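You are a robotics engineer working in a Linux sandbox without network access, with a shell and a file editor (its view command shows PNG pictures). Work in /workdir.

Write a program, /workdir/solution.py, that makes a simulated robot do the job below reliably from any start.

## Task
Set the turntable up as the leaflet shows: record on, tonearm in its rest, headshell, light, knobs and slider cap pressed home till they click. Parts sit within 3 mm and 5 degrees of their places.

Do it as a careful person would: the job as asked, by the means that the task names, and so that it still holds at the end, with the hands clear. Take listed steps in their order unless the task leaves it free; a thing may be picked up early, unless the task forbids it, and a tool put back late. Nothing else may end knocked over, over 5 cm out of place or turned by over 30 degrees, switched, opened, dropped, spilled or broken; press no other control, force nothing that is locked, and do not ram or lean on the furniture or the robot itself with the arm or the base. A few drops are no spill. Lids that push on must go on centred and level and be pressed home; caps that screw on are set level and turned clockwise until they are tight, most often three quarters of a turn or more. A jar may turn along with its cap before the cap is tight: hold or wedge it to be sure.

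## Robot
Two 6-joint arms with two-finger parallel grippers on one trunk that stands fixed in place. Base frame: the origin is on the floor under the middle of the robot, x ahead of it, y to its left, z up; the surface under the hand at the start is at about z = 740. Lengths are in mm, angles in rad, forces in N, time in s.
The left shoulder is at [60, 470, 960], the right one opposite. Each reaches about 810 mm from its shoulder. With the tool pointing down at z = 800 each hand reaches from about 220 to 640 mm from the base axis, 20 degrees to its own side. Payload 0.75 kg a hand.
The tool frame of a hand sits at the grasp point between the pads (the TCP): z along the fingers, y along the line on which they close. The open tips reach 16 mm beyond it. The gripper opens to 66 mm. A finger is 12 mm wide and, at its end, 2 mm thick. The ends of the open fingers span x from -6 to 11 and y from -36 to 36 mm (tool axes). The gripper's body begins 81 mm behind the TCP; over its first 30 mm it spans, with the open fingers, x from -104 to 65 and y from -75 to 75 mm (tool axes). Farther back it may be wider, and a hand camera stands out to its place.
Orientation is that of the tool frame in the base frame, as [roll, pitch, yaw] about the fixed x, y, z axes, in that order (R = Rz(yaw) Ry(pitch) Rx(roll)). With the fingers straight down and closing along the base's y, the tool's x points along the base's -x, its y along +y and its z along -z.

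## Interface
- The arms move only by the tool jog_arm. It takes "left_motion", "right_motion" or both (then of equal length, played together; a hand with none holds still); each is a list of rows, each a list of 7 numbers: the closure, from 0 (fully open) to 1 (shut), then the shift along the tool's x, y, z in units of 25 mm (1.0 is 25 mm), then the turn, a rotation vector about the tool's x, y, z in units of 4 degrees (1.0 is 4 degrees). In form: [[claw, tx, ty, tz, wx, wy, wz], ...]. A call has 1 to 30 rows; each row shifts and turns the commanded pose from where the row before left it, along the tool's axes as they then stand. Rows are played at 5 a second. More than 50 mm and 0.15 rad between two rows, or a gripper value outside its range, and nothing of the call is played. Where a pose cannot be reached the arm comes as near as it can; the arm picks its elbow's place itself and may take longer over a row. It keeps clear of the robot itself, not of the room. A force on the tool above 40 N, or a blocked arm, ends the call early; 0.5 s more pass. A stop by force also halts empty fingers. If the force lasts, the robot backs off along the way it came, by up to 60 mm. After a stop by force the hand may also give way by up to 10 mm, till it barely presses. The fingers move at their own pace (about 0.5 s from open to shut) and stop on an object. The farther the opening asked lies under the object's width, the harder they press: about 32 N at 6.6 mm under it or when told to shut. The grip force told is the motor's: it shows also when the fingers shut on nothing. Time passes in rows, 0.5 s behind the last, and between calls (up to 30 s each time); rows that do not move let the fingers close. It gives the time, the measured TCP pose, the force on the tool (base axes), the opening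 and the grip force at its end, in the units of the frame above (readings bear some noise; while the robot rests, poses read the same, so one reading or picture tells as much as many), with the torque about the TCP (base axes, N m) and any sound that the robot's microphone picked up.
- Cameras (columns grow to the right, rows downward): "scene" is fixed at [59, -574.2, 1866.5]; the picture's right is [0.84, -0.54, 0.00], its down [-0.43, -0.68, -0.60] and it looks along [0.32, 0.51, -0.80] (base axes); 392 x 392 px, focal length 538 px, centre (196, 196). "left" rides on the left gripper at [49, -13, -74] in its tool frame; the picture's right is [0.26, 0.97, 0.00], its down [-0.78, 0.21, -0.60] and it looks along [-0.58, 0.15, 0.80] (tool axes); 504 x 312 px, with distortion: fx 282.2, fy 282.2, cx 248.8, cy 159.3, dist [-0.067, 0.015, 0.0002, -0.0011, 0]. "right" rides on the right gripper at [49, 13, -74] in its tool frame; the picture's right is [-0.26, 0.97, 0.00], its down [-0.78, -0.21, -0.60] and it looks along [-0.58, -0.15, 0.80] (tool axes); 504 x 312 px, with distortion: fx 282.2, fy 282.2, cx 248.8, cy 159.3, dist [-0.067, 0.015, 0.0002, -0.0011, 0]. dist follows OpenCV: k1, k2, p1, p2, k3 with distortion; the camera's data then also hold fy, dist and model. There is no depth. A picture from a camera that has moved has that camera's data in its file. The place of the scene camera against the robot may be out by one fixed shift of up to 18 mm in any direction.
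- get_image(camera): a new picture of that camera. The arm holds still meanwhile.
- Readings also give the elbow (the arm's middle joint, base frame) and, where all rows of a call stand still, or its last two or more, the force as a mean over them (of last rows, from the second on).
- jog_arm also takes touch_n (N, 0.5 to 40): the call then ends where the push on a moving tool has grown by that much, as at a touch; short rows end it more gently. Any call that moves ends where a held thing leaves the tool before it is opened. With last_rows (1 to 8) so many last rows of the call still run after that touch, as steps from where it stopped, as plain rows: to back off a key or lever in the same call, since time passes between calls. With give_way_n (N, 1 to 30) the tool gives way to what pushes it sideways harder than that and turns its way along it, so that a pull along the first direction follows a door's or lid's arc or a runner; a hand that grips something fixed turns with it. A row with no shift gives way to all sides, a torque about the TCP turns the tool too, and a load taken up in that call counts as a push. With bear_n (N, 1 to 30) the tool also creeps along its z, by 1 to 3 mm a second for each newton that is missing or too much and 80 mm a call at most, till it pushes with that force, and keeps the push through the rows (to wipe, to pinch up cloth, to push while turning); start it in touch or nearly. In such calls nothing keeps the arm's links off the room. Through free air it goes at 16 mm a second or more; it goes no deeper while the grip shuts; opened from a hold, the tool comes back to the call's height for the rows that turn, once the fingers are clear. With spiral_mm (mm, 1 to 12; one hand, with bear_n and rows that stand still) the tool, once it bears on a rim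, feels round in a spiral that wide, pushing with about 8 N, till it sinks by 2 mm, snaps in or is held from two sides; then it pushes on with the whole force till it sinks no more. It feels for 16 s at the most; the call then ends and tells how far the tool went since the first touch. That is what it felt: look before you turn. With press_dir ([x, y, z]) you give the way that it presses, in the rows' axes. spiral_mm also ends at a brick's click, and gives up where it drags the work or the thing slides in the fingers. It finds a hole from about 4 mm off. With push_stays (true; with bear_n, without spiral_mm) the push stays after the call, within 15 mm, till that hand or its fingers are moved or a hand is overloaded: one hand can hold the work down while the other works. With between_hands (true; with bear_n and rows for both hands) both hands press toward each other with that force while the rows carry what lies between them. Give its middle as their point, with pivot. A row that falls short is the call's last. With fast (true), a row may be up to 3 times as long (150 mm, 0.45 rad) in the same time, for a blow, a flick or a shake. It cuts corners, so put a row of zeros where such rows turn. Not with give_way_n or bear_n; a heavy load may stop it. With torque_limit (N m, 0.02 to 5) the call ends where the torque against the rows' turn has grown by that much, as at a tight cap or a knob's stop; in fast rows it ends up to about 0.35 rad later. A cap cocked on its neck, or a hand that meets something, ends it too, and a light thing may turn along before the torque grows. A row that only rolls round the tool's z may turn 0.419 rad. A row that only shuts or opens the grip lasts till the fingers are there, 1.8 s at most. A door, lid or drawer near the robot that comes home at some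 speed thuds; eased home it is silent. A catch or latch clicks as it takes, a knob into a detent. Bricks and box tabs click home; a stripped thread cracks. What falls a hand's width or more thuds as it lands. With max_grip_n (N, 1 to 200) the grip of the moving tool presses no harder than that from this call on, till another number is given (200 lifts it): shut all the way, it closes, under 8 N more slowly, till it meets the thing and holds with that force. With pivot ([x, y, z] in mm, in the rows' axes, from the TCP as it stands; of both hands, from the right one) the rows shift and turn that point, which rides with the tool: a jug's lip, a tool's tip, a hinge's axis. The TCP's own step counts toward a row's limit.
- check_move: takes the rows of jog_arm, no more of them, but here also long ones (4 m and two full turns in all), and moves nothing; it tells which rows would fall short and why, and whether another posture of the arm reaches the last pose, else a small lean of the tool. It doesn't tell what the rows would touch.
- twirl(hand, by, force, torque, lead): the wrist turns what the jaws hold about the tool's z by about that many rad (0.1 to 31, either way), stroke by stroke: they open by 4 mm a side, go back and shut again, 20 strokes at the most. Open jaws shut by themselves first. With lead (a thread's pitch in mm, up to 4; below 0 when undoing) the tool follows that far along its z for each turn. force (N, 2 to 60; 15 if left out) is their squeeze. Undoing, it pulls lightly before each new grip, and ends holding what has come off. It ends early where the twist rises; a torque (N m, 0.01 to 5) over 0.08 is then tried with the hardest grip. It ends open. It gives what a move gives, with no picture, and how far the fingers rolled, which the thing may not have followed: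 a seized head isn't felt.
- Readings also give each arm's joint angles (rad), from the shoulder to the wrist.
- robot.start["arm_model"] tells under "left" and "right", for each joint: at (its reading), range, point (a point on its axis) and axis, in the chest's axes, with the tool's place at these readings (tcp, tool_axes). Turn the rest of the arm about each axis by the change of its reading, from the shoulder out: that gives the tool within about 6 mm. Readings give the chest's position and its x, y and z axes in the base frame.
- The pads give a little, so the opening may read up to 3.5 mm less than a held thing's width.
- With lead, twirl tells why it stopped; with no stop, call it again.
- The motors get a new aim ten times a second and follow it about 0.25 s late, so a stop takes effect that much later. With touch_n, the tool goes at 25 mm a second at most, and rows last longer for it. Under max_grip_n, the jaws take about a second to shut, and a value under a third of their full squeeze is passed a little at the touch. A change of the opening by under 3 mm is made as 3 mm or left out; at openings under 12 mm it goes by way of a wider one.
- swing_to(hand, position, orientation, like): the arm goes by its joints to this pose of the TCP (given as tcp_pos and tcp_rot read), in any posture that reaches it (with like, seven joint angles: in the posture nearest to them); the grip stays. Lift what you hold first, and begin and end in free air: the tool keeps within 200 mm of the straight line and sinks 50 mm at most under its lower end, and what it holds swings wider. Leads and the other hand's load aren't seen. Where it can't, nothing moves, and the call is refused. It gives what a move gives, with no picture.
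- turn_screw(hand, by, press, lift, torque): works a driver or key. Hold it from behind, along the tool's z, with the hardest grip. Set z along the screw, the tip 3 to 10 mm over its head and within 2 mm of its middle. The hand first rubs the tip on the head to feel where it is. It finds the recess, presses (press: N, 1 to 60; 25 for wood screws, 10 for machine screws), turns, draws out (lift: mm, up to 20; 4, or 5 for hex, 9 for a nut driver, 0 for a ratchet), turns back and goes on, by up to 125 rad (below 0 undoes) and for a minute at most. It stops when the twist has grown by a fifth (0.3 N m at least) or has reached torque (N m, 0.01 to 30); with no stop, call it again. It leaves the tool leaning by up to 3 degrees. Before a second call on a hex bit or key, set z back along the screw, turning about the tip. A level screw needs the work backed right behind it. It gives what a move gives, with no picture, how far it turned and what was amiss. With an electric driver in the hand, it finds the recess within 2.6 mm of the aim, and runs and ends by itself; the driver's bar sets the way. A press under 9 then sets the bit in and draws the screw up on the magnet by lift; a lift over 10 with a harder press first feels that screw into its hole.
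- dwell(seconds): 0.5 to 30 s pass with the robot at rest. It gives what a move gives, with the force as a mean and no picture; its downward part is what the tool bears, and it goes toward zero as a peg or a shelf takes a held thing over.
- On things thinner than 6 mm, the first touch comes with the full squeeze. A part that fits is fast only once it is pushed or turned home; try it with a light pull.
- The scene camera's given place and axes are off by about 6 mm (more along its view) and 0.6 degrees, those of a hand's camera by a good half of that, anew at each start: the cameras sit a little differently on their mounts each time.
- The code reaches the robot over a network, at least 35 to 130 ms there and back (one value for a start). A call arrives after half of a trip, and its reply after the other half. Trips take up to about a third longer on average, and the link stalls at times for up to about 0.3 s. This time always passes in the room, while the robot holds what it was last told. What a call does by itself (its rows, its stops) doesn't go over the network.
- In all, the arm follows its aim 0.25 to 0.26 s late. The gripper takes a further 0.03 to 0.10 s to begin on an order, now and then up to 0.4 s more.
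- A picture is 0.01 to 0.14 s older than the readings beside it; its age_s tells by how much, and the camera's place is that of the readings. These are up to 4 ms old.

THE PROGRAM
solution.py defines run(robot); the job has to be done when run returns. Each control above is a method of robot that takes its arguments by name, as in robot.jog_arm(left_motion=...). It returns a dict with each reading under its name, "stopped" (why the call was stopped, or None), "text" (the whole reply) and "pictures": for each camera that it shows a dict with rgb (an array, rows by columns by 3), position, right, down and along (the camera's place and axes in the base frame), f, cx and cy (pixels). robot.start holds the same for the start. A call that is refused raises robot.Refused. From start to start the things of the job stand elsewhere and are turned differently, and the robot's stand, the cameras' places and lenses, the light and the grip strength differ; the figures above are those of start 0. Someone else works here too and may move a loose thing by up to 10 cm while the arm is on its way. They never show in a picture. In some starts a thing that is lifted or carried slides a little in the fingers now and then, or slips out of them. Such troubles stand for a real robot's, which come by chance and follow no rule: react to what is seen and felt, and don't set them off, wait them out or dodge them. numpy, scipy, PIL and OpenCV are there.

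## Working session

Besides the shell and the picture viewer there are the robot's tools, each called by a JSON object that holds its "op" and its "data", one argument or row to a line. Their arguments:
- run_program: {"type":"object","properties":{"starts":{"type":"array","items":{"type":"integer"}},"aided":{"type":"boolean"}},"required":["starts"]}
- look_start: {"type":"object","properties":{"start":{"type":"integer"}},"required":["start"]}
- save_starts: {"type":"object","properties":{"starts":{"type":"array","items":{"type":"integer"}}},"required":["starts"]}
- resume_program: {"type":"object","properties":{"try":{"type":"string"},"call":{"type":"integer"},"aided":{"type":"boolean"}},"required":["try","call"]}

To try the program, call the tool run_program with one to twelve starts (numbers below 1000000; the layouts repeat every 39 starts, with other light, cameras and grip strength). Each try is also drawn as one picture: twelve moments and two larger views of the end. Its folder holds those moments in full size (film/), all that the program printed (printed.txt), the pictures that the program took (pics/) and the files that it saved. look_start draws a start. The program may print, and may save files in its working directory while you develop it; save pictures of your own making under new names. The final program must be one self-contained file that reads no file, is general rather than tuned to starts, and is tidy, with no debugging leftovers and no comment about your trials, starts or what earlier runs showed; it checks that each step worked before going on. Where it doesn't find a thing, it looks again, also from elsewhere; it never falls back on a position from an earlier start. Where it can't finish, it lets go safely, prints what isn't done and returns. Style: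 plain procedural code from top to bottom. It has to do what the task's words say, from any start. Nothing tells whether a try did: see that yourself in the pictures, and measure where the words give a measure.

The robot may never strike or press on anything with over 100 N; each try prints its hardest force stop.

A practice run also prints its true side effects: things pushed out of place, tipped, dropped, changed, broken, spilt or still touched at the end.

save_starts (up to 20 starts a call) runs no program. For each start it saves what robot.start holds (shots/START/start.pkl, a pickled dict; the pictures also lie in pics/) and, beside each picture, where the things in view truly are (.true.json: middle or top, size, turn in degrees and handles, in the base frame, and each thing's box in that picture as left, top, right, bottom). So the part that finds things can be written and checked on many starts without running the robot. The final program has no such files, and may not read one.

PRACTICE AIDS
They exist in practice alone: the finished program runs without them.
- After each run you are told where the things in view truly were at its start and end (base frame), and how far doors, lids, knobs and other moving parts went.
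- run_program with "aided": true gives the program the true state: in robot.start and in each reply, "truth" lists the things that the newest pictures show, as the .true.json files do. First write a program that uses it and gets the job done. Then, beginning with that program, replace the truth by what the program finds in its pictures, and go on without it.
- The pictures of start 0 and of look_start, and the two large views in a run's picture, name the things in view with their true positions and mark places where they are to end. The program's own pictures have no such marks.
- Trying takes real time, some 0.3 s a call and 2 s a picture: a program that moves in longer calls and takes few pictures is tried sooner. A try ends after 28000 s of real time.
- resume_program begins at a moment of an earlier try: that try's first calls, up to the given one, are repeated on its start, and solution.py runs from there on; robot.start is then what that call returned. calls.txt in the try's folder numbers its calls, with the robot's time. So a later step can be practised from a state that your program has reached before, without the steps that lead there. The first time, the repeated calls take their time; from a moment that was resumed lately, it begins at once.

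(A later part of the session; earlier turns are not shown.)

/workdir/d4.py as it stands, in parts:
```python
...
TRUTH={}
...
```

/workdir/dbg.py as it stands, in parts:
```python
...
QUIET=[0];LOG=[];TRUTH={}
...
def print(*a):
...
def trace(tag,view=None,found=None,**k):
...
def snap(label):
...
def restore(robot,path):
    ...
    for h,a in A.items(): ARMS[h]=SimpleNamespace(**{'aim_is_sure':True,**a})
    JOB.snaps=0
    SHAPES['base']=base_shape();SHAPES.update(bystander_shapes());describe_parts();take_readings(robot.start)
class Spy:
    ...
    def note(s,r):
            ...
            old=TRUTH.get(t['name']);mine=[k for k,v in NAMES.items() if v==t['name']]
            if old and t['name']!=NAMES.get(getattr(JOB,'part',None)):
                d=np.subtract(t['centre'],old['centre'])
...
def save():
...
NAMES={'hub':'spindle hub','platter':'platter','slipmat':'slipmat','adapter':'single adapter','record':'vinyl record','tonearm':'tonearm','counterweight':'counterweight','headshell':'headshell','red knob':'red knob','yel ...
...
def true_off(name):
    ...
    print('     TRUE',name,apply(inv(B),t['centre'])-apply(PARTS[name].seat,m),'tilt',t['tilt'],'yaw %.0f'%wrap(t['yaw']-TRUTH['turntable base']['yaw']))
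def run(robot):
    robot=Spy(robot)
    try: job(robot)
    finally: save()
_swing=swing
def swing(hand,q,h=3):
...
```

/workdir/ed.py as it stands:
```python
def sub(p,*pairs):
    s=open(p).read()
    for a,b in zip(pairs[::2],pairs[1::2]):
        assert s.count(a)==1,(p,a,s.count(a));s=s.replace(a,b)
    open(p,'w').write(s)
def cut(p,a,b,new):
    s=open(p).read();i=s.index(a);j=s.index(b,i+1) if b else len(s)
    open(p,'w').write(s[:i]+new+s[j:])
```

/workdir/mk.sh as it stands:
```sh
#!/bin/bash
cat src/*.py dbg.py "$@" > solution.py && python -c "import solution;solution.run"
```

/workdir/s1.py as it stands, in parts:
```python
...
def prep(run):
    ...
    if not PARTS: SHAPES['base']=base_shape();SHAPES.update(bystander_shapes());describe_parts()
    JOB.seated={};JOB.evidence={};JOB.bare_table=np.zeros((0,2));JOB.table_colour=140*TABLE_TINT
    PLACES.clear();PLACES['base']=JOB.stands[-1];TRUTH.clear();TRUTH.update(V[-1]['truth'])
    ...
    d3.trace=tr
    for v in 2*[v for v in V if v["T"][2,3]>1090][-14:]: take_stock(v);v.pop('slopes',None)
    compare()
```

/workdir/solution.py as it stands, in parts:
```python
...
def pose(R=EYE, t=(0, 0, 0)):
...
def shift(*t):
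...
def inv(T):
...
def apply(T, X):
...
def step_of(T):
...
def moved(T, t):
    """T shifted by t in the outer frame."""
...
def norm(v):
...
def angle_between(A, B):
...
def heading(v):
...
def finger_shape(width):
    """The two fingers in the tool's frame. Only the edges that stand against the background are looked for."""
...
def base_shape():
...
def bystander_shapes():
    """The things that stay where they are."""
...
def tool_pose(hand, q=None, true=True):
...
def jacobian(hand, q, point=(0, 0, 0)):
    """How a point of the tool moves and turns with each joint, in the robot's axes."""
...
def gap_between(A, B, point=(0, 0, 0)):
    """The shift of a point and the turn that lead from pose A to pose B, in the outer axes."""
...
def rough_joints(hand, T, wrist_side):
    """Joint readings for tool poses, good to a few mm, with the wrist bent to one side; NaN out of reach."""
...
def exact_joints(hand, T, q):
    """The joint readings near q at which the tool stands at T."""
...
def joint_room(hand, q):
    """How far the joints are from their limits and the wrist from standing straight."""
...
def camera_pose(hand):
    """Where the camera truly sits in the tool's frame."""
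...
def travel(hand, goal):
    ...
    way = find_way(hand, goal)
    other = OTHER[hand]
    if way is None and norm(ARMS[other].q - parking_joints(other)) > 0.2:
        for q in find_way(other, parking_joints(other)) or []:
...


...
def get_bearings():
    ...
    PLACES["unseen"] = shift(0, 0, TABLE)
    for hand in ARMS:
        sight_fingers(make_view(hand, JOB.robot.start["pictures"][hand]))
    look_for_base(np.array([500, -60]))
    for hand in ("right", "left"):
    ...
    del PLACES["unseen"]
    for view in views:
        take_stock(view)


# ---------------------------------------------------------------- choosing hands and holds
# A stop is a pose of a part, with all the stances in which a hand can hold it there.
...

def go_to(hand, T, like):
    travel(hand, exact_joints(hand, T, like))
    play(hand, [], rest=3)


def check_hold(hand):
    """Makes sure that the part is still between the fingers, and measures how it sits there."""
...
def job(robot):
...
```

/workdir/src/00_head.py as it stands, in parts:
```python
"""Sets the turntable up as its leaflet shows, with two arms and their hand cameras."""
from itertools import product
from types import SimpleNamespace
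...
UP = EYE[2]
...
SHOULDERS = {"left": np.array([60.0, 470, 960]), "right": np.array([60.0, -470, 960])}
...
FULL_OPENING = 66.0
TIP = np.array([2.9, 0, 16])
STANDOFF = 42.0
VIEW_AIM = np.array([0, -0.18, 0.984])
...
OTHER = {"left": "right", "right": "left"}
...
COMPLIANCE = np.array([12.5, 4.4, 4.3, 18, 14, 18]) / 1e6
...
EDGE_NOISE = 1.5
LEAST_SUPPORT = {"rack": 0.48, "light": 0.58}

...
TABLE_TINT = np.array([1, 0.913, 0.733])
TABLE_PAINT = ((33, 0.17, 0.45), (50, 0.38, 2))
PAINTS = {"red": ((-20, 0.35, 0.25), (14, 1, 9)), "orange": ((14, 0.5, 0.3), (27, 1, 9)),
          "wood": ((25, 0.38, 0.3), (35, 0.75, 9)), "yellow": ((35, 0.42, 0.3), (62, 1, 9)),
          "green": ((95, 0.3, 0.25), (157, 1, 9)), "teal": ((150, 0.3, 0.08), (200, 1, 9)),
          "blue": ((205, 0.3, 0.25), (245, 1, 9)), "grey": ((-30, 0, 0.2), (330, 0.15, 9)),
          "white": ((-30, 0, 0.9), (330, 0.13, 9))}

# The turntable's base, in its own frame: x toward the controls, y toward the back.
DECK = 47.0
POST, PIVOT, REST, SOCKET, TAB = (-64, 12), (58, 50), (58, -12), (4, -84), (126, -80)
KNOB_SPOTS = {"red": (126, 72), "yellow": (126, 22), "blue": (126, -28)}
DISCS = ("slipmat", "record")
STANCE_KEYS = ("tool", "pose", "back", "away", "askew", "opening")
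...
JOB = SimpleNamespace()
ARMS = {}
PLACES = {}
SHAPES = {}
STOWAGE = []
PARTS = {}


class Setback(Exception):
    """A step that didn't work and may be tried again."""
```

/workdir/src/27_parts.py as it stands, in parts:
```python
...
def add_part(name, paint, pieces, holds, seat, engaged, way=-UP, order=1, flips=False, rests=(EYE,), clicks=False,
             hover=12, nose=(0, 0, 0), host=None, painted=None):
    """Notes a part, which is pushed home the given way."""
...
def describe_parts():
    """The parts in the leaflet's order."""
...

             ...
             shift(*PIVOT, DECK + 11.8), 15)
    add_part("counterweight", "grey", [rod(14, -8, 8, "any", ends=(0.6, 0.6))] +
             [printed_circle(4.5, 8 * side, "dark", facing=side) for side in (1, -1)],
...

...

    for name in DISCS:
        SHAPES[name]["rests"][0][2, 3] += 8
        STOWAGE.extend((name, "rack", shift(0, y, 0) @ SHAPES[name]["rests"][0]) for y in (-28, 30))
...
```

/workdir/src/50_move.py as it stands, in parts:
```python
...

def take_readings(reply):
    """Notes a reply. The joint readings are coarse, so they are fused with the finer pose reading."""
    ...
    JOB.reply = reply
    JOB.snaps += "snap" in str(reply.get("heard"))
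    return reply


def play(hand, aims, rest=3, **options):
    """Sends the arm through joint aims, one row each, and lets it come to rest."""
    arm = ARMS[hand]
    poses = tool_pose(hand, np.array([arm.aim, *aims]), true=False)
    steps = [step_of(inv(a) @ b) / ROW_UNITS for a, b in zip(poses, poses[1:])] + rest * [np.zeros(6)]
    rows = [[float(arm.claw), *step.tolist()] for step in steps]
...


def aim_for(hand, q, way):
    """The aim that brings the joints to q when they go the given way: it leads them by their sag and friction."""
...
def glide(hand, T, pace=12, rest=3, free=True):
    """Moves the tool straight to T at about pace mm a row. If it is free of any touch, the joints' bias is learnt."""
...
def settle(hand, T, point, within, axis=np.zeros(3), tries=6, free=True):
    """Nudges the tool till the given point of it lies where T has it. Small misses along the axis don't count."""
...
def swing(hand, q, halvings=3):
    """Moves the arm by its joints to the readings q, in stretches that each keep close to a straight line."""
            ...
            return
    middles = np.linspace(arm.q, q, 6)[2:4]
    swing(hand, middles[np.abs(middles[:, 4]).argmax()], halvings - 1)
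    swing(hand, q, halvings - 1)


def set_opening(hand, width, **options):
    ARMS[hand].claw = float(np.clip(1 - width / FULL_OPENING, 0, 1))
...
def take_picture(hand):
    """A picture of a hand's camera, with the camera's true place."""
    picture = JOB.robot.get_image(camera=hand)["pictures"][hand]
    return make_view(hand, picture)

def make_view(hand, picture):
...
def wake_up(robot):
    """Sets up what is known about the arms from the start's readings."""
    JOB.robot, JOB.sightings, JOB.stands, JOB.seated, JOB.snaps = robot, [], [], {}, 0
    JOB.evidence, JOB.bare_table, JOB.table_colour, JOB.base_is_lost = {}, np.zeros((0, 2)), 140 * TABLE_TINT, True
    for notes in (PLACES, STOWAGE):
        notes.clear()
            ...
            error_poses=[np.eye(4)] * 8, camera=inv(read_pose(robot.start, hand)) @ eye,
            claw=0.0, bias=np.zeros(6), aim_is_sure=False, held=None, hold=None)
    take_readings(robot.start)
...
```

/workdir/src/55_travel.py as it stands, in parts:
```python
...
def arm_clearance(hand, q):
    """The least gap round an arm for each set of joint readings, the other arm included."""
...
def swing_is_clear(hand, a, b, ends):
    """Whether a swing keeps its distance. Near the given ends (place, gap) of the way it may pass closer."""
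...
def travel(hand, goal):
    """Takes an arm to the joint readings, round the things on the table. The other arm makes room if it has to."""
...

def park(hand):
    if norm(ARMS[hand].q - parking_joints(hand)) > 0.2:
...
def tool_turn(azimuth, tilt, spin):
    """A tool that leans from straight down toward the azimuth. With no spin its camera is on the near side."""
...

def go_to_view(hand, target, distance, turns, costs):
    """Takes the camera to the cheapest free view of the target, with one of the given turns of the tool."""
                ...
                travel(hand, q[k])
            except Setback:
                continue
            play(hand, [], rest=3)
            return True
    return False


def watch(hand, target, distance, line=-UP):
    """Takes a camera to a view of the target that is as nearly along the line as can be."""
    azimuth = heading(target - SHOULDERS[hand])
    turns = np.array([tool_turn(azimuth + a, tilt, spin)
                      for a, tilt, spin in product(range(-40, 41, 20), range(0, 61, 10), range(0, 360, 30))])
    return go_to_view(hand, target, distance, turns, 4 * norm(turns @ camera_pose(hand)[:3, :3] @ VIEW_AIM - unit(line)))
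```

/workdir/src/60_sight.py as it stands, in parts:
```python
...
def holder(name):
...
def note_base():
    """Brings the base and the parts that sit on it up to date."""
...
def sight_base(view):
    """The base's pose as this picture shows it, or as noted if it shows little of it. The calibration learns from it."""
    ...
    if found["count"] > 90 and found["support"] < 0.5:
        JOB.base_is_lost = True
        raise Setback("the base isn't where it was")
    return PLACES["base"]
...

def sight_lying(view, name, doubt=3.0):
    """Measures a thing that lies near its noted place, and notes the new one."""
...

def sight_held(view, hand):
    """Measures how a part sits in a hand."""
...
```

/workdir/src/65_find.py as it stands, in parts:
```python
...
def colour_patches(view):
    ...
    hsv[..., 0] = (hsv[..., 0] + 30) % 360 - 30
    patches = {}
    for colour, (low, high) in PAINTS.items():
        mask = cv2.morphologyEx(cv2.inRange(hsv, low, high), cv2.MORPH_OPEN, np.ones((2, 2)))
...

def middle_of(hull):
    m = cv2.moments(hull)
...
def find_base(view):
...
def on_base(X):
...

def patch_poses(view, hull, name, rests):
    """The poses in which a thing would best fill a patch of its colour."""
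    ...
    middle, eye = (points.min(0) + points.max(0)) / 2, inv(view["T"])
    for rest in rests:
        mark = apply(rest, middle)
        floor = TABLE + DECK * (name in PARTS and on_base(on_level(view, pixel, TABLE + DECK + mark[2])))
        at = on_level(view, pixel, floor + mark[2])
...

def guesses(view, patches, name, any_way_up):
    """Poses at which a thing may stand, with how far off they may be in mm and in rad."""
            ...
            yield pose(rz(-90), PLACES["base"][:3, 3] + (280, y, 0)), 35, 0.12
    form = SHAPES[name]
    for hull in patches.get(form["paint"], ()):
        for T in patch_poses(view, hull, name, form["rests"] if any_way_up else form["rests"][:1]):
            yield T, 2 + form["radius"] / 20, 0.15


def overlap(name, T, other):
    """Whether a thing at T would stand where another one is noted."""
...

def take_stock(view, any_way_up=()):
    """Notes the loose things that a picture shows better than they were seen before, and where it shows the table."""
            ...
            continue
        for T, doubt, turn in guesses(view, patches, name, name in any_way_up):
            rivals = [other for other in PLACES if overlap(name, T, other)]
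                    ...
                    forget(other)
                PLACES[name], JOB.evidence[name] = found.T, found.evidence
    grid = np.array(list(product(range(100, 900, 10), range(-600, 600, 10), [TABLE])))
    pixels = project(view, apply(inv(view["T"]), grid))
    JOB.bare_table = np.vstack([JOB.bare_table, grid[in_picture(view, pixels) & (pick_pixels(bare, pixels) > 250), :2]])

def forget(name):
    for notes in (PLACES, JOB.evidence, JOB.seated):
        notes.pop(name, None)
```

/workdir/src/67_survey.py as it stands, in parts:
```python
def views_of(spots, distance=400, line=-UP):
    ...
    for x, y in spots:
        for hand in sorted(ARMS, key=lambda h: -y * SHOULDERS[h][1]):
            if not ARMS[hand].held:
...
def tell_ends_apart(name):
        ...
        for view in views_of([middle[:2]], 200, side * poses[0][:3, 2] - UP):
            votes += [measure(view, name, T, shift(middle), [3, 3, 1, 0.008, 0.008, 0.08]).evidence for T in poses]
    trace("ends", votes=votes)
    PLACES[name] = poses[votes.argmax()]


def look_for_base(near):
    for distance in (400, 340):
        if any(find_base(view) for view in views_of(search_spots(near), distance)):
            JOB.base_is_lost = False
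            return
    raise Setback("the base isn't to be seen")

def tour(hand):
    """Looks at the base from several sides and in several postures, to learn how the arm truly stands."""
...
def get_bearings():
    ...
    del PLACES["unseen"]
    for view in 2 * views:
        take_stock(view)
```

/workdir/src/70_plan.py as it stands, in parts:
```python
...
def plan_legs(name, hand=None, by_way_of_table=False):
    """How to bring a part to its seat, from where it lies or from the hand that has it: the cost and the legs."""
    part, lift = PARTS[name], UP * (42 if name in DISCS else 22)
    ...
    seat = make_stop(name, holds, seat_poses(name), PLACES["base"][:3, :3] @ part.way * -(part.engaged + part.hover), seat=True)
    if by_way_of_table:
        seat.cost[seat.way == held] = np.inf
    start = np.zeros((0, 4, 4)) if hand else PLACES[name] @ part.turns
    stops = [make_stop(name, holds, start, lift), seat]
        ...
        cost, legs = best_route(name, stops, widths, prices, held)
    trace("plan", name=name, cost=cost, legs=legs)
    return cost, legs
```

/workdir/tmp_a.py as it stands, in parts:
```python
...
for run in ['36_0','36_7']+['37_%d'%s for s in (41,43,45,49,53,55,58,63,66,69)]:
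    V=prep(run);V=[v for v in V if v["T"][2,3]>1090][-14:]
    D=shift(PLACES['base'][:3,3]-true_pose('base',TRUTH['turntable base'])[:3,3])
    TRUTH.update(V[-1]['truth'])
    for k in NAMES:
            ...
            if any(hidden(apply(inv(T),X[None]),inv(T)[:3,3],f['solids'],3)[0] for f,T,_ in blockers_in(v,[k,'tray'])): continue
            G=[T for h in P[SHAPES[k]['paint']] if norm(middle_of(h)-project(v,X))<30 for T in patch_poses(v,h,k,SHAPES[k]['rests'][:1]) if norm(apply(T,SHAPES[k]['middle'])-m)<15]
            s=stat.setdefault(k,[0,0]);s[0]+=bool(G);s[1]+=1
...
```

View /workdir/v/a.png

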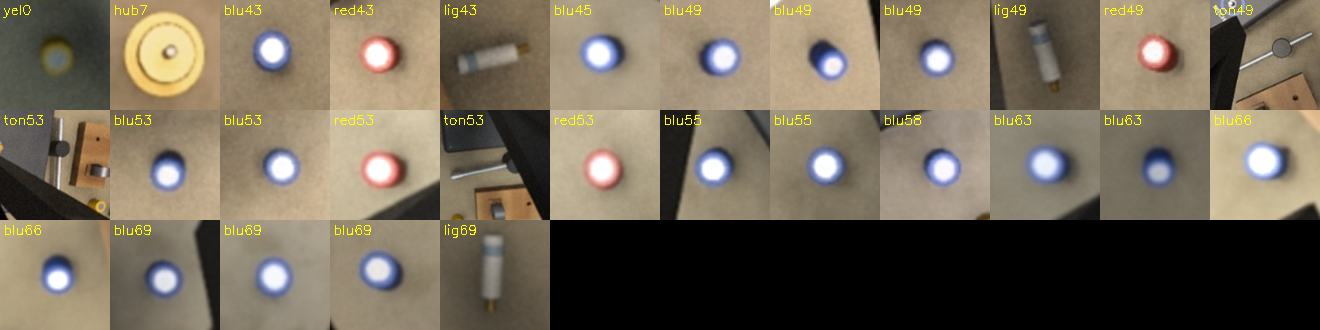

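```bash
cd /workdir && cat > tmp_b.py <<'E'
from ed import *
cut('src/00_head.py','TABLE_PAINT =','# The turntable','''TABLE_PAINT = ((33, 0.17, 0.45), (50, 0.38, 2))
PAINTS = [("red", (-20, 0.35, 0.25), (14, 1, 9)), ("red", (-25, 0.14, 0.25), (20, 1, 9)),
          ("blue", (205, 0.3, 0.25), (245, 1, 9)), ("blue", (200, 0.1, 0.25), (265, 1, 9)),
          ("orange", (14, 0.5, 0.3), (27, 1, 9)), ("wood", (25, 0.38, 0.3), (35, 0.75, 9)),
          ("yellow", (35, 0.42, 0.3), (62, 1, 9)), ("green", (95, 0.3, 0.25), (157, 1, 9)),
          ("teal", (150, 0.3, 0.08), (200, 1, 9)), ("grey", (-30, 0, 0.2), (330, 0.15, 9)),
          ("white", (-30, 0, 0.9), (330, 0.13, 9)), ("white", (-30, 0, 0.5), (330, 0.16, 9))]

''')
cut('src/65_find.py','    patches = {}\n','def middle_of','''    patches, table = {}, cv2.inRange(hsv, *TABLE_PAINT)
    for colour, mask in [(colour, cv2.inRange(hsv, low, high)) for colour, low, high in PAINTS] + [("odd", ~table)]:
        contours = cv2.findContours(cv2.morphologyEx(mask, cv2.MORPH_OPEN, np.ones((2, 2))), cv2.RETR_CCOMP,
                                    cv2.CHAIN_APPROX_SIMPLE)[0]
        patches.setdefault(colour, []).extend(cv2.convexHull(c)[:, 0].astype(np.float32) - 1
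                                              for c in contours if cv2.contourArea(c, True) < -15)
    return patches, cv2.erode(table, np.ones((7, 7)))


''')
sub('src/65_find.py','def patch_poses(view, hull, name, rests):','def patch_poses(view, hull, name, dropped):',
'    for rest in rests:\n','    for rest in SHAPES[name]["rests"][:None if dropped else 1]:\n',
'(name in PARTS and on_base(','(dropped and on_base(',
'''    form = SHAPES[name]
    for hull in patches.get(form["paint"], ()):
        for T in patch_poses(view, hull, name, form["rests"] if any_way_up else form["rests"][:1]):
''','''    form = SHAPES[name]
    for hull in patches.get(form["paint"], ()):
        for T in patch_poses(view, hull, name, dropped):
''','def guesses(view, patches, name, any_way_up):','def guesses(view, patches, name, dropped):',
'def take_stock(view, any_way_up=()):','def take_stock(view):','name, name in any_way_up)','name, name in JOB.handled)')
sub('src/50_move.py','JOB.snaps = robot, [], [], {}, 0','JOB.snaps, JOB.handled = robot, [], [], {}, 0, set()')
sub('src/27_parts.py','add_part("counterweight", "grey"','add_part("counterweight", "odd"')
sub('s1.py','JOB.seated={};','JOB.seated={};JOB.handled=set();')
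sub('tmp_a.py',"SHAPES[k]['rests'][:1]","False")
E
python tmp_b.py; python tmp_a.py;  (for r in 36_0 37_41 37_43 37_45 37_49 37_53; do echo $r $(python s1.py $r); done > o1.txt &  for r in 36_7 37_55 37_58 37_63 37_66 37_69; do echo $r $(python s1.py $r); done > o2.txt; wait); cat o1.txt o2.txt; time python s1.py 37_43
```

```text
{'adapter': [43, 43], 'blue knob': [44, 44], 'light': [39, 39], 'hub': [39, 40], 'yellow knob': [43, 44], 'platter': [25, 26], 'tonearm': [35, 38], 'counterweight': [0, 50], 'headshell': [39, 39], 'red knob': [41, 41], 'cap': [40, 40]}
36_0 SURVEY platt 3/31(243) BAD, cap 1/180(22) BAD, light 1/3(15)
37_41 SURVEY cap 1/178(18) BAD, light 3/1(25)
37_43 SURVEY light 1/1(31)
37_45 SURVEY light 1/2(21)
37_49 SURVEY light 3/1(26)
37_53 SURVEY cap 8/179(18) BAD, light 93/62(22) BAD
36_7 SURVEY cap 1/180(18) BAD, light 1/1(28)
37_55 SURVEY light 2/0(28)
37_58 SURVEY platt 10/17(241) BAD, light 7/86(24) BAD
37_63 SURVEY light 3/1(27)
37_66 SURVEY cap 3/177(17) BAD, light 3/4(25)
37_69 SURVEY light 3/0(23), leafl 69/0(16) BAD
SURVEY light 1/1(31)
real	1m2.789s
user	1m1.988s
sys	0m0.390s
```

```bash
cd /workdir && cat > tmp_b.py <<'E'
from ed import *
# ---- swing
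sub('src/50_move.py','''    middles = np.linspace(arm.q, q, 6)[2:4]
    swing(hand, middles[np.abs(middles[:, 4]).argmax()], halvings - 1)
''','''    middles = arm.q + np.outer([0.5, 0.4, 0.6, 0.3, 0.7, 0.2, 0.8], q - arm.q)
    swing(hand, middles[np.minimum(np.abs(middles[:, 4]), 0.3).argmax()], halvings - 1)
''','''    arm = ARMS[hand]
    aim = np.clip(aim_for(''','''    arm = ARMS[hand]
    arm.retreat = None
    aim = np.clip(aim_for(''','held=None, hold=None)','held=None, hold=None, retreat=None)',
'''def set_opening(''','''def withdraw(hand):
    """Takes a hand back out of close quarters, by the way that was noted for it."""
    arm = ARMS[hand]
    if arm.retreat is not None:
        T, arm.retreat = arm.retreat, None
        glide(hand, T, pace=6, free=False)


def set_opening(''')
sub('src/55_travel.py','''        if all(joint_room(hand, q) > -0.12 and joint_room(hand, q + [0, 0, 0, 0, 0.3 * np.sign(q[4]), 0]) > 0 for q in way) \\
                and all(swing_is_clear(hand, a, b, ends) for a, b in zip(stops, stops[1:])):
''','''        if all(joint_room(hand, q) > 0.03 for q in way) and all(
                swing_is_clear(hand, a, b, ends) for a, b in zip(stops, stops[1:])):
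''')
cut('src/55_travel.py','def go_to_view(','def watch(','''def go_to_best(hand, poses, costs, gap):
    """Takes the tool to the cheapest pose that is in reach and has the gap round it. Gives that pose, or None."""
    q = np.vstack([rough_joints(hand, poses, side) for side in (1, -1)])
    costs = np.tile(costs, 2) + 0.15 * np.abs(q - ARMS[hand].q).sum(1) + 0.3 * np.abs(q[:, 3])
    order = np.argsort(costs)
    order = order[joint_room(hand, q[order]) > 0.1][:400]
    free = (k for k in order if arm_clearance(hand, q[k][None])[0] > gap)
    for k in islice(free, 8):
        with suppress(Setback):
            go_to(hand, poses[k % len(poses)], q[k])
            return poses[k % len(poses)]
    return None


def go_to_view(hand, target, distance, turns, costs):
    """Takes the camera to the cheapest free view of the target, with one of the given turns of the tool."""
    spot = apply(camera_pose(hand), distance * VIEW_AIM)
    return go_to_best(hand, np.array([pose(R, target - R @ spot) for R in turns]), costs, 20) is not None


def downward_turns(hand, target):
    """Turns of the tool with which a hand may work at a point."""
    azimuth = heading(target - SHOULDERS[hand])
    return np.array([tool_turn(azimuth + a, tilt, spin)
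                     for a, tilt, spin in product(range(-40, 41, 20), range(0, 61, 10), range(0, 360, 30))])


def nearer_first(point):
    return sorted(ARMS, key=lambda hand: -point[1] * SHOULDERS[hand][1])


''')
cut('src/55_travel.py','    azimuth = heading(target - SHOULDERS[hand])\n    turns = np.array([tool','    return go_to_view(hand, target, distance, turns, 4','    turns = downward_turns(hand, target)\n')
sub('src/55_travel.py','def park(hand):','''def go_to(hand, T, like):
    travel(hand, exact_joints(hand, T, like))
    play(hand, [], rest=3)


def park(hand):''')
sub('src/00_head.py','from itertools import product','from contextlib import suppress\nfrom itertools import islice, product')
sub('src/67_survey.py','sorted(ARMS, key=lambda h: -y * SHOULDERS[h][1])','nearer_first((x, y))',
'''    for view in 2 * views:
        take_stock(view)
''','''    for view in views:
        take_stock(view, THINGS)
    for view in views:
        take_stock(view, [name for name in THINGS if name not in PLACES or name == "rack"])
''','''def tour(hand):''','''def look_for(name, near):
    """Looks for a part, first round the given point and then all over the table, and notes all else that shows."""
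    JOB.evidence = dict.fromkeys(JOB.evidence, LEAST_EVIDENCE)
    for distance, line in ((340, -UP), (280, (0.5, 0, -1)), (400, (-0.3, 0, -1))):
        for view in views_of(search_spots(near), distance, line):
            sight_base(view)
            take_stock(view, THINGS)
            if name in PLACES:
                return
    raise Setback(f"the {name} isn't to be seen")


def tour(hand):''',
'''    trace("ends", votes=votes)
    PLACES[name] = poses[votes.argmax()]
''','''    trace("ends", votes=votes)
    PLACES[name] = poses[votes.argmax()]
    if votes.max() < 20:
        raise Missing(name)
''')
sub('src/00_head.py','''    """A step that didn't work and may be tried again."""
''','''    """A step that didn't work and may be tried again."""


class Missing(Setback):
    """The named thing isn't where it was noted."""
''','LEAST_SUPPORT =','LEAST_EVIDENCE = 10\nLEAST_SUPPORT =','PARTS = {}\n','PARTS = {}\nTHINGS = []\n')
sub('src/50_move.py','for notes in (PLACES, STOWAGE):','for notes in (PLACES, STOWAGE, THINGS):',
'JOB.table_colour, JOB.base_is_lost = {}, np.zeros((0, 2)), 140 * TABLE_TINT, True','JOB.table_colour = {}, np.zeros((0, 2)), 140 * TABLE_TINT')
sub('src/27_parts.py','''    for name in DISCS:
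        SHAPES[name]["rests"]''','''    THINGS.extend([*DISCS, "rack", "tray", "leaflet", *(name for name in PARTS if name not in DISCS)])
    for name in DISCS:
        SHAPES[name]["rests"]''')
sub('src/60_sight.py','''        JOB.base_is_lost = True
        raise Setback("the base isn't where it was")''','''        raise Missing("base")''')
sub('src/67_survey.py','''            JOB.base_is_lost = False
            return''','''            return''','''            except Setback:
                if not find_base(view):
                    look_for_base(target)
                JOB.base_is_lost = False
''','''            except Missing:
                if not find_base(view):
                    look_for_base(target)
''')
cut('src/65_find.py','def take_stock(','    grid = np.array','''def take_stock(view, names):
    """Notes the loose things that a picture shows better than they were seen before, and where it shows the table."""
    patches, bare = colour_patches(view)
    for name in names:
        tried = []
        for T, doubt, turn in guesses(view, patches, name) if name not in JOB.seated and not holder(name) else ():
            rivals = [other for other in PLACES if overlap(name, T, other)]
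            if any(other not in JOB.evidence for other in rivals) or any(is_near(name, T, other) for other in tried):
                continue
            found = measure_lying(view, name, T, doubt, turn, int(150 * doubt), rivals)
            tried += [found.T if found.good else T]
            if found.support > LEAST_SUPPORT.get(name, 0.7) and found.evidence > max(
                    JOB.evidence.get(other, LEAST_EVIDENCE) for other in [name, *rivals]):
                for other in rivals:
                    forget(other)
                PLACES[name], JOB.evidence[name] = found.T, found.evidence
''')
sub('src/65_find.py','def guesses(view, patches, name, dropped):','def guesses(view, patches, name):','patch_poses(view, hull, name, dropped):\n            yield','patch_poses(view, hull, name, name in JOB.handled):\n            yield',
'def overlap(','''def is_near(name, A, B):
    """Whether two poses of a thing are about the same."""
    form = SHAPES[name]
    axes = [2] if form["order"] > 6 else [0, 2]
    return norm(apply(A, form["middle"]) - apply(B, form["middle"])) < 4 and norm((A - B)[:3, axes].T).max() < 0.2


def overlap(''')
cut('src/60_sight.py','def sight_lying(','def sight_held(','''def measure_lying(view, name, T, doubt, turn, tries=2500, through=()):
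    """Fits a thing that rests on something level, within doubt mm and turn rad of T."""
    tilt = 0.03 if name in DISCS else 0.008
    return measure(view, name, T, shift(apply(T, SHAPES[name]["middle"])), [doubt, doubt, 1, tilt, tilt, turn], tries, through)


def sight_lying(view, name):
    """Measures a thing that lies near its noted place, and notes the new one."""
    for doubt, turn in ((3, 0.06), (7, 0.2)):
        found = measure_lying(view, name, PLACES[name], doubt, turn)
        if found.good:
            PLACES[name], JOB.evidence[name] = found.T, found.evidence
            return
    raise Missing(name)


''')
sub('src/67_survey.py','measure(view, name, T, shift(middle), [3, 3, 1, 0.008, 0.008, 0.08]).evidence','measure_lying(view, name, T, 3, 0.08).evidence')
sub('s1.py','''    for v in 2*[v for v in V if v["T"][2,3]>1090][-14:]: take_stock(v);v.pop('slopes',None)''','''    V=[v for v in V if v["T"][2,3]>1090][-14:]
    for v in V: take_stock(v,THINGS);v.pop('slopes',None)
    for v in V: take_stock(v,[name for name in THINGS if name not in PLACES or name == "rack"]);v.pop('slopes',None)''')
E
python tmp_b.py
cat > src/80_handle.py <<'E'
# ---------------------------------------------------------------- picking up and putting down

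def check_hold(hand):
    """Makes sure that the part is still between the fingers, and measures how it sits there."""
    arm, view = ARMS[hand], take_picture(hand)
    if arm.held not in DISCS and arm.width < 3 or not sight_held(view, hand):
        raise Setback(f"the {arm.held} isn't in the fingers as it should be")
    return view


def pick_up(name, leg):
    hand, arm, stance = leg.hand, ARMS[leg.hand], leg.start
    park(OTHER[hand])
    set_opening(hand, stance.opening)
    go_to(hand, stance.tool @ shift(0, 0, -STANDOFF), stance.back)
    PLACES[name] = stance.pose
    sight_lying(take_picture(hand), name)
    T = PLACES[name] @ inv(stance.pose) @ stance.tool
    if norm(T[:3, 3] - stance.tool[:3, 3]) > 12 or angle_between(T, stance.tool) > 15:
        raise Setback(f"the {name} has been moved")
    arm.retreat = T @ shift(0, 0, -STANDOFF)
    glide(hand, T @ shift(0, 0, -16), pace=8)
    settle(hand, T @ shift(0, 0, -16), TIP, 1.8, T[:3, 2])
    glide(hand, T, pace=5)
    settle(hand, T, TIP, 1.3)
    trace("settled", miss=gap_between(tool_pose(hand), T, TIP))
    set_opening(hand, 0)
    trace("shut", width=arm.width, wanted=PARTS[name].widths[leg.hold], miss=gap_between(tool_pose(hand), T, TIP))
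    if abs(arm.width + 1.5 - PARTS[name].widths[leg.hold]) > 4.5:
        set_opening(hand, stance.opening)
        raise Setback(f"the fingers didn't shut on the {name} as they should")
    arm.held, arm.hold, arm.retreat = name, inv(tool_pose(hand)) @ PLACES[name], moved(tool_pose(hand), stance.leave)
    forget(name)
    JOB.handled.add(name)
    withdraw(hand)
    check_hold(hand)


def ease_off(hand):
    """Takes away the push that a hand has built up."""
    arm = ARMS[hand]
    play(hand, np.linspace(arm.aim, aim_for(hand, arm.q, 0), 5)[1:])


def release(hand, opening):
    arm = ARMS[hand]
    PLACES[arm.held], JOB.evidence[arm.held], arm.held = tool_pose(hand) @ arm.hold, LEAST_EVIDENCE, None
    set_opening(hand, opening)


def let_go(hand, opening):
    """Opens the fingers and draws them back."""
    ease_off(hand)
    release(hand, opening)
    ARMS[hand].retreat = tool_pose(hand) @ shift(0, 0, -STANDOFF)
    withdraw(hand)


def lower_onto_table(hand, T, opening):
    ARMS[hand].retreat = tool_pose(hand)
    glide(hand, moved(T, 4 * UP), pace=6)
    glide(hand, moved(T, -1.5 * UP), pace=3, free=False)
    trace("down", miss=gap_between(tool_pose(hand), T, TIP))
    let_go(hand, opening)


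def set_down(name, leg):
    """Stands a part on the table, to take it anew."""
    hand, stance = leg.hand, leg.end
    go_to(hand, moved(stance.tool, stance.leave), stance.away)
    check_hold(hand)
    lower_onto_table(hand, stance.pose @ inv(ARMS[hand].hold), stance.opening)
    sight_lying(take_picture(hand), name)


def put_aside(hand):
    """Puts what a hand holds down on a free spot, whichever way up."""
    arm = ARMS[hand]
    points = np.vstack([apply(arm.hold, SHAPES[arm.held]["points"]), finger_shape(arm.width + 12)["points"]])
    poses = np.array([pose(R, spot + (32 - (points @ R[2]).min()) * UP)
                      for spot in free_spots(arm.held) for R in downward_turns(hand, spot)]).reshape(-1, 4, 4)
    T = go_to_best(hand, poses, 5 * poses[:, 2, 2] + 5 * np.abs(poses[:, 2, 1]), 15)
    if T is None:
        raise Setback(f"there is no room to put the {arm.held} down")
    lower_onto_table(hand, moved(T, -29 * UP), arm.width + 12)


# ---------------------------------------------------------------- seating the parts

def seat_frame(view, name):
    """The base as the picture shows it, shifted by as much as the part that takes the named one sits off its place."""
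    base, host = sight_base(view), PARTS[name].host
    if host not in JOB.seated:
        return base
    nominal, T = PARTS[host].seat, base @ JOB.seated[host]
    tilt = 0.004 if PARTS[host].round else 0.025
    found = measure(view, host, T, T @ shift(0, 0, 8), [0.3, 0.3, 0.4, tilt, tilt, 0.012], tries=600)
    actual = inv(base) @ found.T if found.good else JOB.seated[host]
    trace("host", change=step_of(inv(nominal) @ actual))
    return base @ (shift(actual[:3, 3] - nominal[:3, 3]) if PARTS[host].round else actual @ inv(nominal))


def come_close(hand, entry, way, nose, hover):
    """Comes up to the entry in steps that all go the same way, so that no joint has to turn back at the end."""
    ARMS[hand].retreat = moved(entry, -way * (hover + 4))
    for left in (0.5 * hover, 0):
        glide(hand, moved(entry, -way * left), pace=4)
    settle(hand, entry, nose, 0.7, way, tries=10)
    trace("close", miss=gap_between(tool_pose(hand), entry, nose))


def wiggle(hand, T, nose, way, radius):
    """Bears lightly on a rim at T while the nose twists and rubs across the hole, each time in a new direction."""
    q, steps = exact_joints(hand, T, ARMS[hand].q), np.arange(29)
    J = jacobian(hand, q, nose)
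    spots = radius * np.sin(steps * np.pi / 4)[:, None] * np.c_[np.cos(0.14 * steps), np.sin(0.14 * steps)]
    moves = np.c_[spots @ np.linalg.svd(way[None])[2][1:], np.outer(0.012 * radius * np.sin(steps * np.pi / 7), way)]
    path = q + moves @ np.linalg.pinv(J).T
    aims = aim_for(hand, path[1:], np.tanh(np.diff(path, axis=0) / 0.0007))
    play(hand, aims + COMPLIANCE * (4 * way @ J[:3]), rest=2)


def push_in(hand, T, nose, way, slack):
    """Slides a part onto its seat at T, a few mm at a time, till no more than the slack is left."""
    def left():
        return gap_between(tool_pose(hand), T, nose)[:3] @ way

    radii = [1.6, 2.2, 2.2, 3, 3]
    while left() > slack:
        goal = max(left() - 6, 0)
        glide(hand, moved(T, -way * goal), pace=3, free=False)
        if left() > max(goal + 2.5, slack):
            trace("stuck", goal=goal, left=left(), miss=gap_between(tool_pose(hand), moved(T, -way * left()), nose))
            if not radii:
                raise Setback("the part doesn't go in")
            wiggle(hand, moved(T, -way * left()), nose, way, radii.pop(0))
    trace("in", left=left(), miss=gap_between(tool_pose(hand), T, nose))


def press(hand, T, point, way, most, lean=np.zeros(3)):
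    """Pushes harder step by step, keeping the point in line with T, till something clicks or gives way."""
    arm, snaps = ARMS[hand], JOB.snaps
    for force in np.arange(2.5, most + 1, 2.5):
        J, gap = jacobian(hand, arm.q, point), gap_between(tool_pose(hand), T, point)
        left = gap[:3] @ way
        if JOB.snaps > snaps or left < -4:
            break
        gap[:3] -= left * way
        step = COMPLIANCE * (2.5 * (way + lean) @ J[:3]) + 0.6 * np.linalg.pinv(J) @ gap
        if play(hand, arm.aim + np.outer([0.5, 1], step), rest=3)["stopped"]:
            break
    trace("press", n=force, left=gap_between(tool_pose(hand), T, point)[:3] @ way, miss=gap_between(tool_pose(hand), T, point), force=arm.force)


def bear_down(hand, tops, prices, force):
    """Presses with the shut fingertips on the best of some points of the base's frame. Tells whether it reached one."""
    set_opening(hand, 0)
    base, turns = PLACES["base"], downward_turns(hand, apply(PLACES["base"], tops[0]))
    poses = np.array([pose(R, top + 12 * UP - R @ TIP) for top in apply(base, tops) for R in turns])
    costs = np.repeat(prices, len(turns)) + 8 * poses[:, 2, 2] + 4 * np.abs(poses[:, 2, 1])
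    over = go_to_best(hand, poses, costs, 6)
    if over is None:
        return False
    T = moved(sight_base(take_picture(hand)) @ inv(base) @ over, -12 * UP)
    come_close(hand, moved(T, 4 * UP), -UP, TIP, 8)
    glide(hand, moved(T, -UP), pace=3, free=False)
    press(hand, T, TIP, -UP, force)
    return True


def lift_off(hand):
    if ARMS[hand].retreat is not None:
        ease_off(hand)
        withdraw(hand)


def press_from_above(name):
    """Presses a part that stands on its seat home with the shut fingertips."""
    top = apply(JOB.seated[name], (0, 0, SHAPES[name]["points"][:, 2].max()))
    for hand in nearer_first(PLACES[name][:3, 3]):
        park(OTHER[hand])
        if bear_down(hand, [top], [0], 32.5):
            lift_off(hand)
            return
    raise Setback(f"no hand reaches the top of the {name}")


def trim_weight(hand, T, way):
    """Slides the counterweight along its stub till the camera sees it at its place."""
    for _ in range(8):
        base = seat_frame(check_hold(hand), "counterweight")
        left = ((base @ PARTS["counterweight"].seat)[:3, 3] - (tool_pose(hand) @ ARMS[hand].hold)[:3, 3]) @ way
        trace("trim", left=left)
        if abs(left) < 0.9:
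            break
        goal = moved(T, way * ((tool_pose(hand)[:3, 3] - T[:3, 3]) @ way + left))
        settle(hand, goal, apply(ARMS[hand].hold, (0, 0, 0)), 0.7, tries=5, free=False)


def plug_headshell(hand, T, nose, way):
    """Presses the headshell home while the other hand keeps the base from sliding."""
    snaps, other = JOB.snaps, OTHER[hand]
    trace("holding", ok=bear_down(other, BRACE_SPOTS, np.abs(BRACE_SPOTS[:, 0] - PIVOT[0]) / 60, 17.5))
    press(hand, T, nose, way, 27.5, lean=-0.25 * UP)
    ease_off(hand)
    lift_off(other)
    if JOB.snaps == snaps:
        raise Setback("the headshell didn't click")


def sight_seated(view, name):
    """Measures a part that has been let go on its seat, and notes it as a piece of the turntable."""
    base, part = sight_base(view), PARTS[name]
    found = measure(view, name, PLACES[name], shift(PLACES[name][:3, 3]), [2, 2, 2, 0.04, 0.04, 0.04])
    off = apply(inv(base) @ found.T, SHAPES[name]["middle"]) - apply(part.seat, SHAPES[name]["middle"])
    trace("result", off=off, tilt=np.degrees(np.arccos(min(1, abs((base @ part.seat)[:3, 2] @ found.T[:3, 2])))))
    if found.count > 25 and found.support < 0.45:
        raise Missing(name)
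    if norm(off) > (12 if part.clicks else 4.5):
        PLACES[name] = found.T
        raise Setback(f"the {name} is {norm(off):.0f} mm off its place")
    JOB.evidence.pop(name)
    JOB.seated[name] = inv(base) @ found.T
    note_base()


def seat_part(name, leg):
    hand, arm, stance, part = leg.hand, ARMS[leg.hand], leg.end, PARTS[name]
    seat, hover = inv(PLACES["base"]) @ stance.pose, inv(PLACES["base"]) @ moved(stance.tool, stance.leave)
    go_to(hand, PLACES["base"] @ hover @ shift(0, 0, -25), stance.away)
    glide(hand, sight_base(take_picture(hand)) @ hover, pace=8)
    base = seat_frame(check_hold(hand), name)
    T, way, nose = base @ seat @ inv(arm.hold), base[:3, :3] @ part.way, apply(arm.hold, part.nose)
    come_close(hand, moved(T, -way * (part.engaged + 1.5)), way, nose, min(part.hover, 12) - 1.5)
    snaps = JOB.snaps
    push_in(hand, T, nose, way, min(part.engaged - 3.5, 7.5) if part.clicks else 2.5)
    if name == "counterweight":
        trim_weight(hand, T, way)
    elif JOB.snaps == snaps and name == "headshell":
        plug_headshell(hand, T, nose, way)
    elif JOB.snaps == snaps:
        press(hand, T, nose, way, 27.5 if part.clicks else 5)
    if JOB.snaps > snaps:
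        JOB.clicked.add(name)
    let_go(hand, stance.opening)
    sight_seated(take_picture(hand), name)


def lay_disc(name, leg):
    """Lowers a disc over the spindle, guided by the other hand's camera."""
    hand, arm, stance, part = leg.hand, ARMS[leg.hand], leg.end, PARTS[name]
    watcher, middle = OTHER[hand], apply(inv(PLACES["base"]) @ stance.pose, (0, 0, 1))

    def look(sizes):
        view = take_picture(watcher)
        base = seat_frame(view, name)
        found = measure(view, name, tool_pose(hand) @ arm.hold, tool_pose(hand) @ shift(0, 0, 85), sizes)
        trace("disc", change=step_of(inv(tool_pose(hand)) @ found.T @ inv(arm.hold)), off=(inv(base @ part.seat) @ found.T)[:3, 3])
        if not found.good:
            raise Setback(f"the {name} isn't in the fingers as it should be")
        arm.hold = inv(tool_pose(hand)) @ found.T
        hole = apply(arm.hold, (0, 0, 1))
        return moved(stance.tool, apply(base, middle) - apply(stance.tool, hole)), hole

    go_to(hand, moved(stance.tool, stance.leave + 25 * UP), stance.away)
    glide(hand, moved(stance.tool, stance.leave), pace=8)
    check_hold(hand)
    if not watch(watcher, apply(PLACES["base"], (-30, 5, DECK + 40)), 270):
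        raise Setback("the spindle can't be watched")
    T, hole = look([4, 2, 4, 0.04, 0.01, 0.04])
    come_close(hand, moved(T, UP * (part.engaged + 1.5)), -UP, hole, 10)
    T, hole = look([1, 1, 1, 0.01, 0.01, 0.01])
    settle(hand, moved(T, UP * (part.engaged + 1.5)), hole, 0.6, UP, tries=10)
    push_in(hand, T, hole, -UP, 3.5)
    let_go(hand, 14)
    PLACES[name] = PLACES["base"] @ part.seat
    sight_seated(take_picture(watcher), name)


E
cat > src/90_job.py <<'E'
# ---------------------------------------------------------------- the job

def is_done(name):
    return name in JOB.seated and (name in JOB.clicked or not PARTS[name].clicks)


def take_a_step(name, anew):
    """Does the next thing that brings a part nearer to its place. If anew, a part in the hand is taken afresh."""
    hand = holder(name)
    if name in JOB.seated:
        snaps = JOB.snaps
        press_from_above(name)
        if JOB.snaps == snaps:
            JOB.evidence[name] = LEAST_EVIDENCE
            del JOB.seated[name]
            raise Setback(f"the {name} didn't click")
        JOB.clicked.add(name)
        JOB.seated[name] = PARTS[name].seat
        note_base()
    elif not hand and name not in PLACES:
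        look_for(name, JOB.last_seen.get(name, PLACES["base"])[:3, 3])
    elif not hand:
        if name in ("cap", "light") and name not in JOB.ends_known:
            tell_ends_apart(name)
        pick_up(name, plan_legs(name)[0])
    else:
        leg = plan_legs(name, hand, anew)[0]
        (set_down if not leg.end.seat else lay_disc if name in DISCS else seat_part)(name, leg)


def regroup(setback):
    """Takes the hands out of close quarters and finds out what they still hold."""
    for hand, arm in sorted(ARMS.items(), key=lambda item: not item[1].held):
        lift_off(hand)
        if arm.held and not sight_held(take_picture(hand), hand):
            name = arm.held
            if arm.width > 3:
                put_aside(hand)
            else:
                release(hand, FULL_OPENING)
            forget(name)
    if isinstance(setback, Missing) and str(setback) == "base":
        look_for_base(PLACES["base"][:3, 3])
    elif isinstance(setback, Missing):
        forget(str(setback))


def fit_part(name):
    """Works on a part till it sits in its place, and tries again after each setback."""
    setback, setbacks = None, 0
    for _ in range(40):
        try:
            if setback:
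                pending, setback = setback, None
                regroup(pending)
            if is_done(name):
                return
            take_a_step(name, setbacks % 3 == 2 and name not in DISCS)
        except Setback as trouble:
            trace("SETBACK", why=repr(trouble))
            setback, setbacks = trouble, setbacks + 1
            if setbacks > 8:
                break
    raise Setback(f"the {name} couldn't be fitted ({setback})")


def stand_clear():
    """Puts down what the hands still hold and takes them away."""
    for hand, arm in ARMS.items():
        with suppress(Setback):
            lift_off(hand)
            if arm.held:
                put_aside(hand)
        with suppress(Setback):
            park(hand)


def run(robot):
    wake_up(robot)
    SHAPES.update(bystander_shapes(), base=base_shape())
    describe_parts()
    try:
        get_bearings()
        for name in PARTS:
            fit_part(name)
    except Setback as setback:
        print("Stopped:", setback)
    stand_clear()
    undone = [name for name in PARTS if not is_done(name)]
    print("Not done: " + ", ".join(undone) if undone else "The turntable is set up.")
E
cat > tmp_b.py <<'E'
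from ed import *
sub('src/00_head.py','DISCS = (','BRACE_SPOTS = np.array([(20, 92, DECK), (100, 97, DECK), (95, -98, DECK), (25, -55, DECK), (-20, -92, DECK),\n                        (-54, 12, DECK + 39)])\nDISCS = (')
sub('src/50_move.py','''    JOB.evidence, JOB.bare''','''    JOB.clicked, JOB.ends_known, JOB.last_seen = set(), set(), {}
    JOB.evidence, JOB.bare''')
sub('src/65_find.py','''def forget(name):
''','''def forget(name):
    JOB.ends_known.discard(name)
    if name in PLACES:
        JOB.last_seen[name] = PLACES[name]
''','''                PLACES[name], JOB.evidence[name] = found.T, found.evidence
''','''                PLACES[name], JOB.evidence[name] = found.T, found.evidence
                JOB.ends_known.discard(name)
''')
sub('src/67_survey.py','''        raise Missing(name)
''','''        raise Missing(name)
    JOB.ends_known.add(name)
''')
sub('src/80_handle.py','''    PLACES[arm.held], JOB.evidence''','''    JOB.ends_known.add(arm.held)
    PLACES[arm.held], JOB.evidence''')
sub('src/70_plan.py','''    trace("plan", name=name, cost=cost, legs=legs)
    return cost, legs
''','''    trace("plan", name=name, cost=cost, legs=legs)
    if not legs:
        raise Setback(f"there is no way to bring the {name} to its place")
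    return legs
''','''"""How to bring a part to its seat, from where it lies or from the hand that has it: the cost and the legs."""''','''"""The legs that bring a part to its seat, from where it lies or from the hand that has it."""''')
sub('s1.py','JOB.seated={};','JOB.seated={};JOB.ends_known=set();JOB.last_seen={};')
sub('dbg.py','''def run(robot):
    robot=Spy(robot)
    try: job(robot)
    finally: save()
''','''_run=run
def run(robot):
    robot=Spy(robot)
    try:
        R=open('/workdir/resume.txt').read().split()
        if R:
            restore(robot,'/workdir/runs/%s/snap%s.pkl'%(R[0],R[1]))
            try:
                for name in list(PARTS)[int(R[2]):int(R[3])]: fit_part(name)
            except Setback as e: print('STOPPED',e)
            stand_clear()
        else: _run(robot)
        if TRUTH:
            robot.get_image(camera='scene');print('END')
            for name in JOB.seated: true_off(name)
    finally: save()
_fit_part=fit_part
def fit_part(name):
    snap(name);JOB.part=name;_fit_part(name);true_off(name)
_ts=take_stock
def take_stock(v,*a):
    QUIET[0]=1;_ts(v,*a);QUIET[0]=0;v.pop('slopes',None)
''',"if old and t['name']!=NAMES.get(getattr(JOB,'part',None)):","if old and not (t['name']==NAMES.get(getattr(JOB,'part',None)) and JOB.part in JOB.handled):")
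E
python tmp_b.py; : > resume.txt; ./mk.sh && python -m pyflakes solution.py 2>/dev/null | head; time python s1.py 37_43
```

```text
SURVEY light 1/1(29)
real	0m23.544s
user	0m23.218s
sys	0m0.419s
```

```bash
cd /workdir && cat > tmp_b.py <<'E'
from ed import *
sub('src/50_move.py','''    JOB.snaps += "snap" in str(reply.get("heard"))
    return reply
''','''    return listen(reply)
''','def take_readings(reply):','''def listen(reply):
    """Notes when the part that is being fitted has clicked home."""
    if "snap" in str(reply.get("heard")):
        JOB.clicked.add(JOB.part)
    return reply


def take_readings(reply):''','''    picture = JOB.robot.get_image(camera=hand)["pictures"][hand]
    return make_view(hand, picture)''','''    return make_view(hand, listen(JOB.robot.get_image(camera=hand))["pictures"][hand])''',
'JOB.seated, JOB.snaps, JOB.handled = robot, [], [], {}, 0, set()','JOB.seated, JOB.part, JOB.handled = robot, [], [], {}, None, set()','retreat=None)','retreat=None, mishaps=0)')
sub('src/80_handle.py','    arm, snaps = ARMS[hand], JOB.snaps\n','    arm = ARMS[hand]\n','if JOB.snaps > snaps or left < -4','if JOB.part in JOB.clicked or left < -4',
'    snaps, other = JOB.snaps, OTHER[hand]\n','    other = OTHER[hand]\n','''    if JOB.snaps == snaps:
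        raise Setback("the headshell''','''    if "headshell" not in JOB.clicked:
        raise Setback("the headshell''','    snaps = JOB.snaps\n    push_in','    push_in','''    elif JOB.snaps == snaps and name == "headshell":
        plug_headshell(hand, T, nose, way)
    elif JOB.snaps == snaps:
        press(hand, T, nose, way, 27.5 if part.clicks else 5)
    if JOB.snaps > snaps:
        JOB.clicked.add(name)
''','''    elif name == "headshell" and name not in JOB.clicked:
        plug_headshell(hand, T, nose, way)
    else:
        press(hand, T, nose, way, 27.5 if part.clicks else 5)
''','    while left() > slack:','    while left() > slack and JOB.part not in JOB.clicked:',
'''    forget(name)
    JOB.handled.add(name)
''','''    forget(name)
    JOB.handled.add(name)
    arm.mishaps = 0
''')
cut('src/90_job.py','def take_a_step','    elif not hand and name not in','''def take_a_step(name):
    """Does the next thing that brings a part nearer to its place."""
    hand = holder(name)
    if name in JOB.seated:
        press_from_above(name)
        if name not in JOB.clicked:
            JOB.evidence[name] = LEAST_EVIDENCE
            del JOB.seated[name]
            raise Setback(f"the {name} didn't click")
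        JOB.seated[name] = PARTS[name].seat
        note_base()
''')
sub('src/90_job.py','plan_legs(name, hand, anew)[0]','plan_legs(name, hand, by_way_of_table=ARMS[hand].mishaps > 1)[0]','take_a_step(name, setbacks % 3 == 2 and name not in DISCS)','take_a_step(name)',
'        lift_off(hand)\n        if arm.held and not','        lift_off(hand)\n        arm.mishaps += 1\n        if arm.held and not','''    setback, setbacks = None, 0
''','''    JOB.part, setback, setbacks = name, None, 0
''','''        look_for_base(PLACES''','''        for hand in ARMS:
            park(hand)
        look_for_base(PLACES''')
sub('src/70_plan.py','''    if by_way_of_table:
        seat.cost[seat.way == held] = np.inf
''','''    seat.cost[seat.way == held] += 100 * by_way_of_table
''')
sub('dbg.py','    JOB.snaps=0\n','')
E
python tmp_b.py; ./mk.sh; grep -n snaps solution.py
```

```text
(no output)
```

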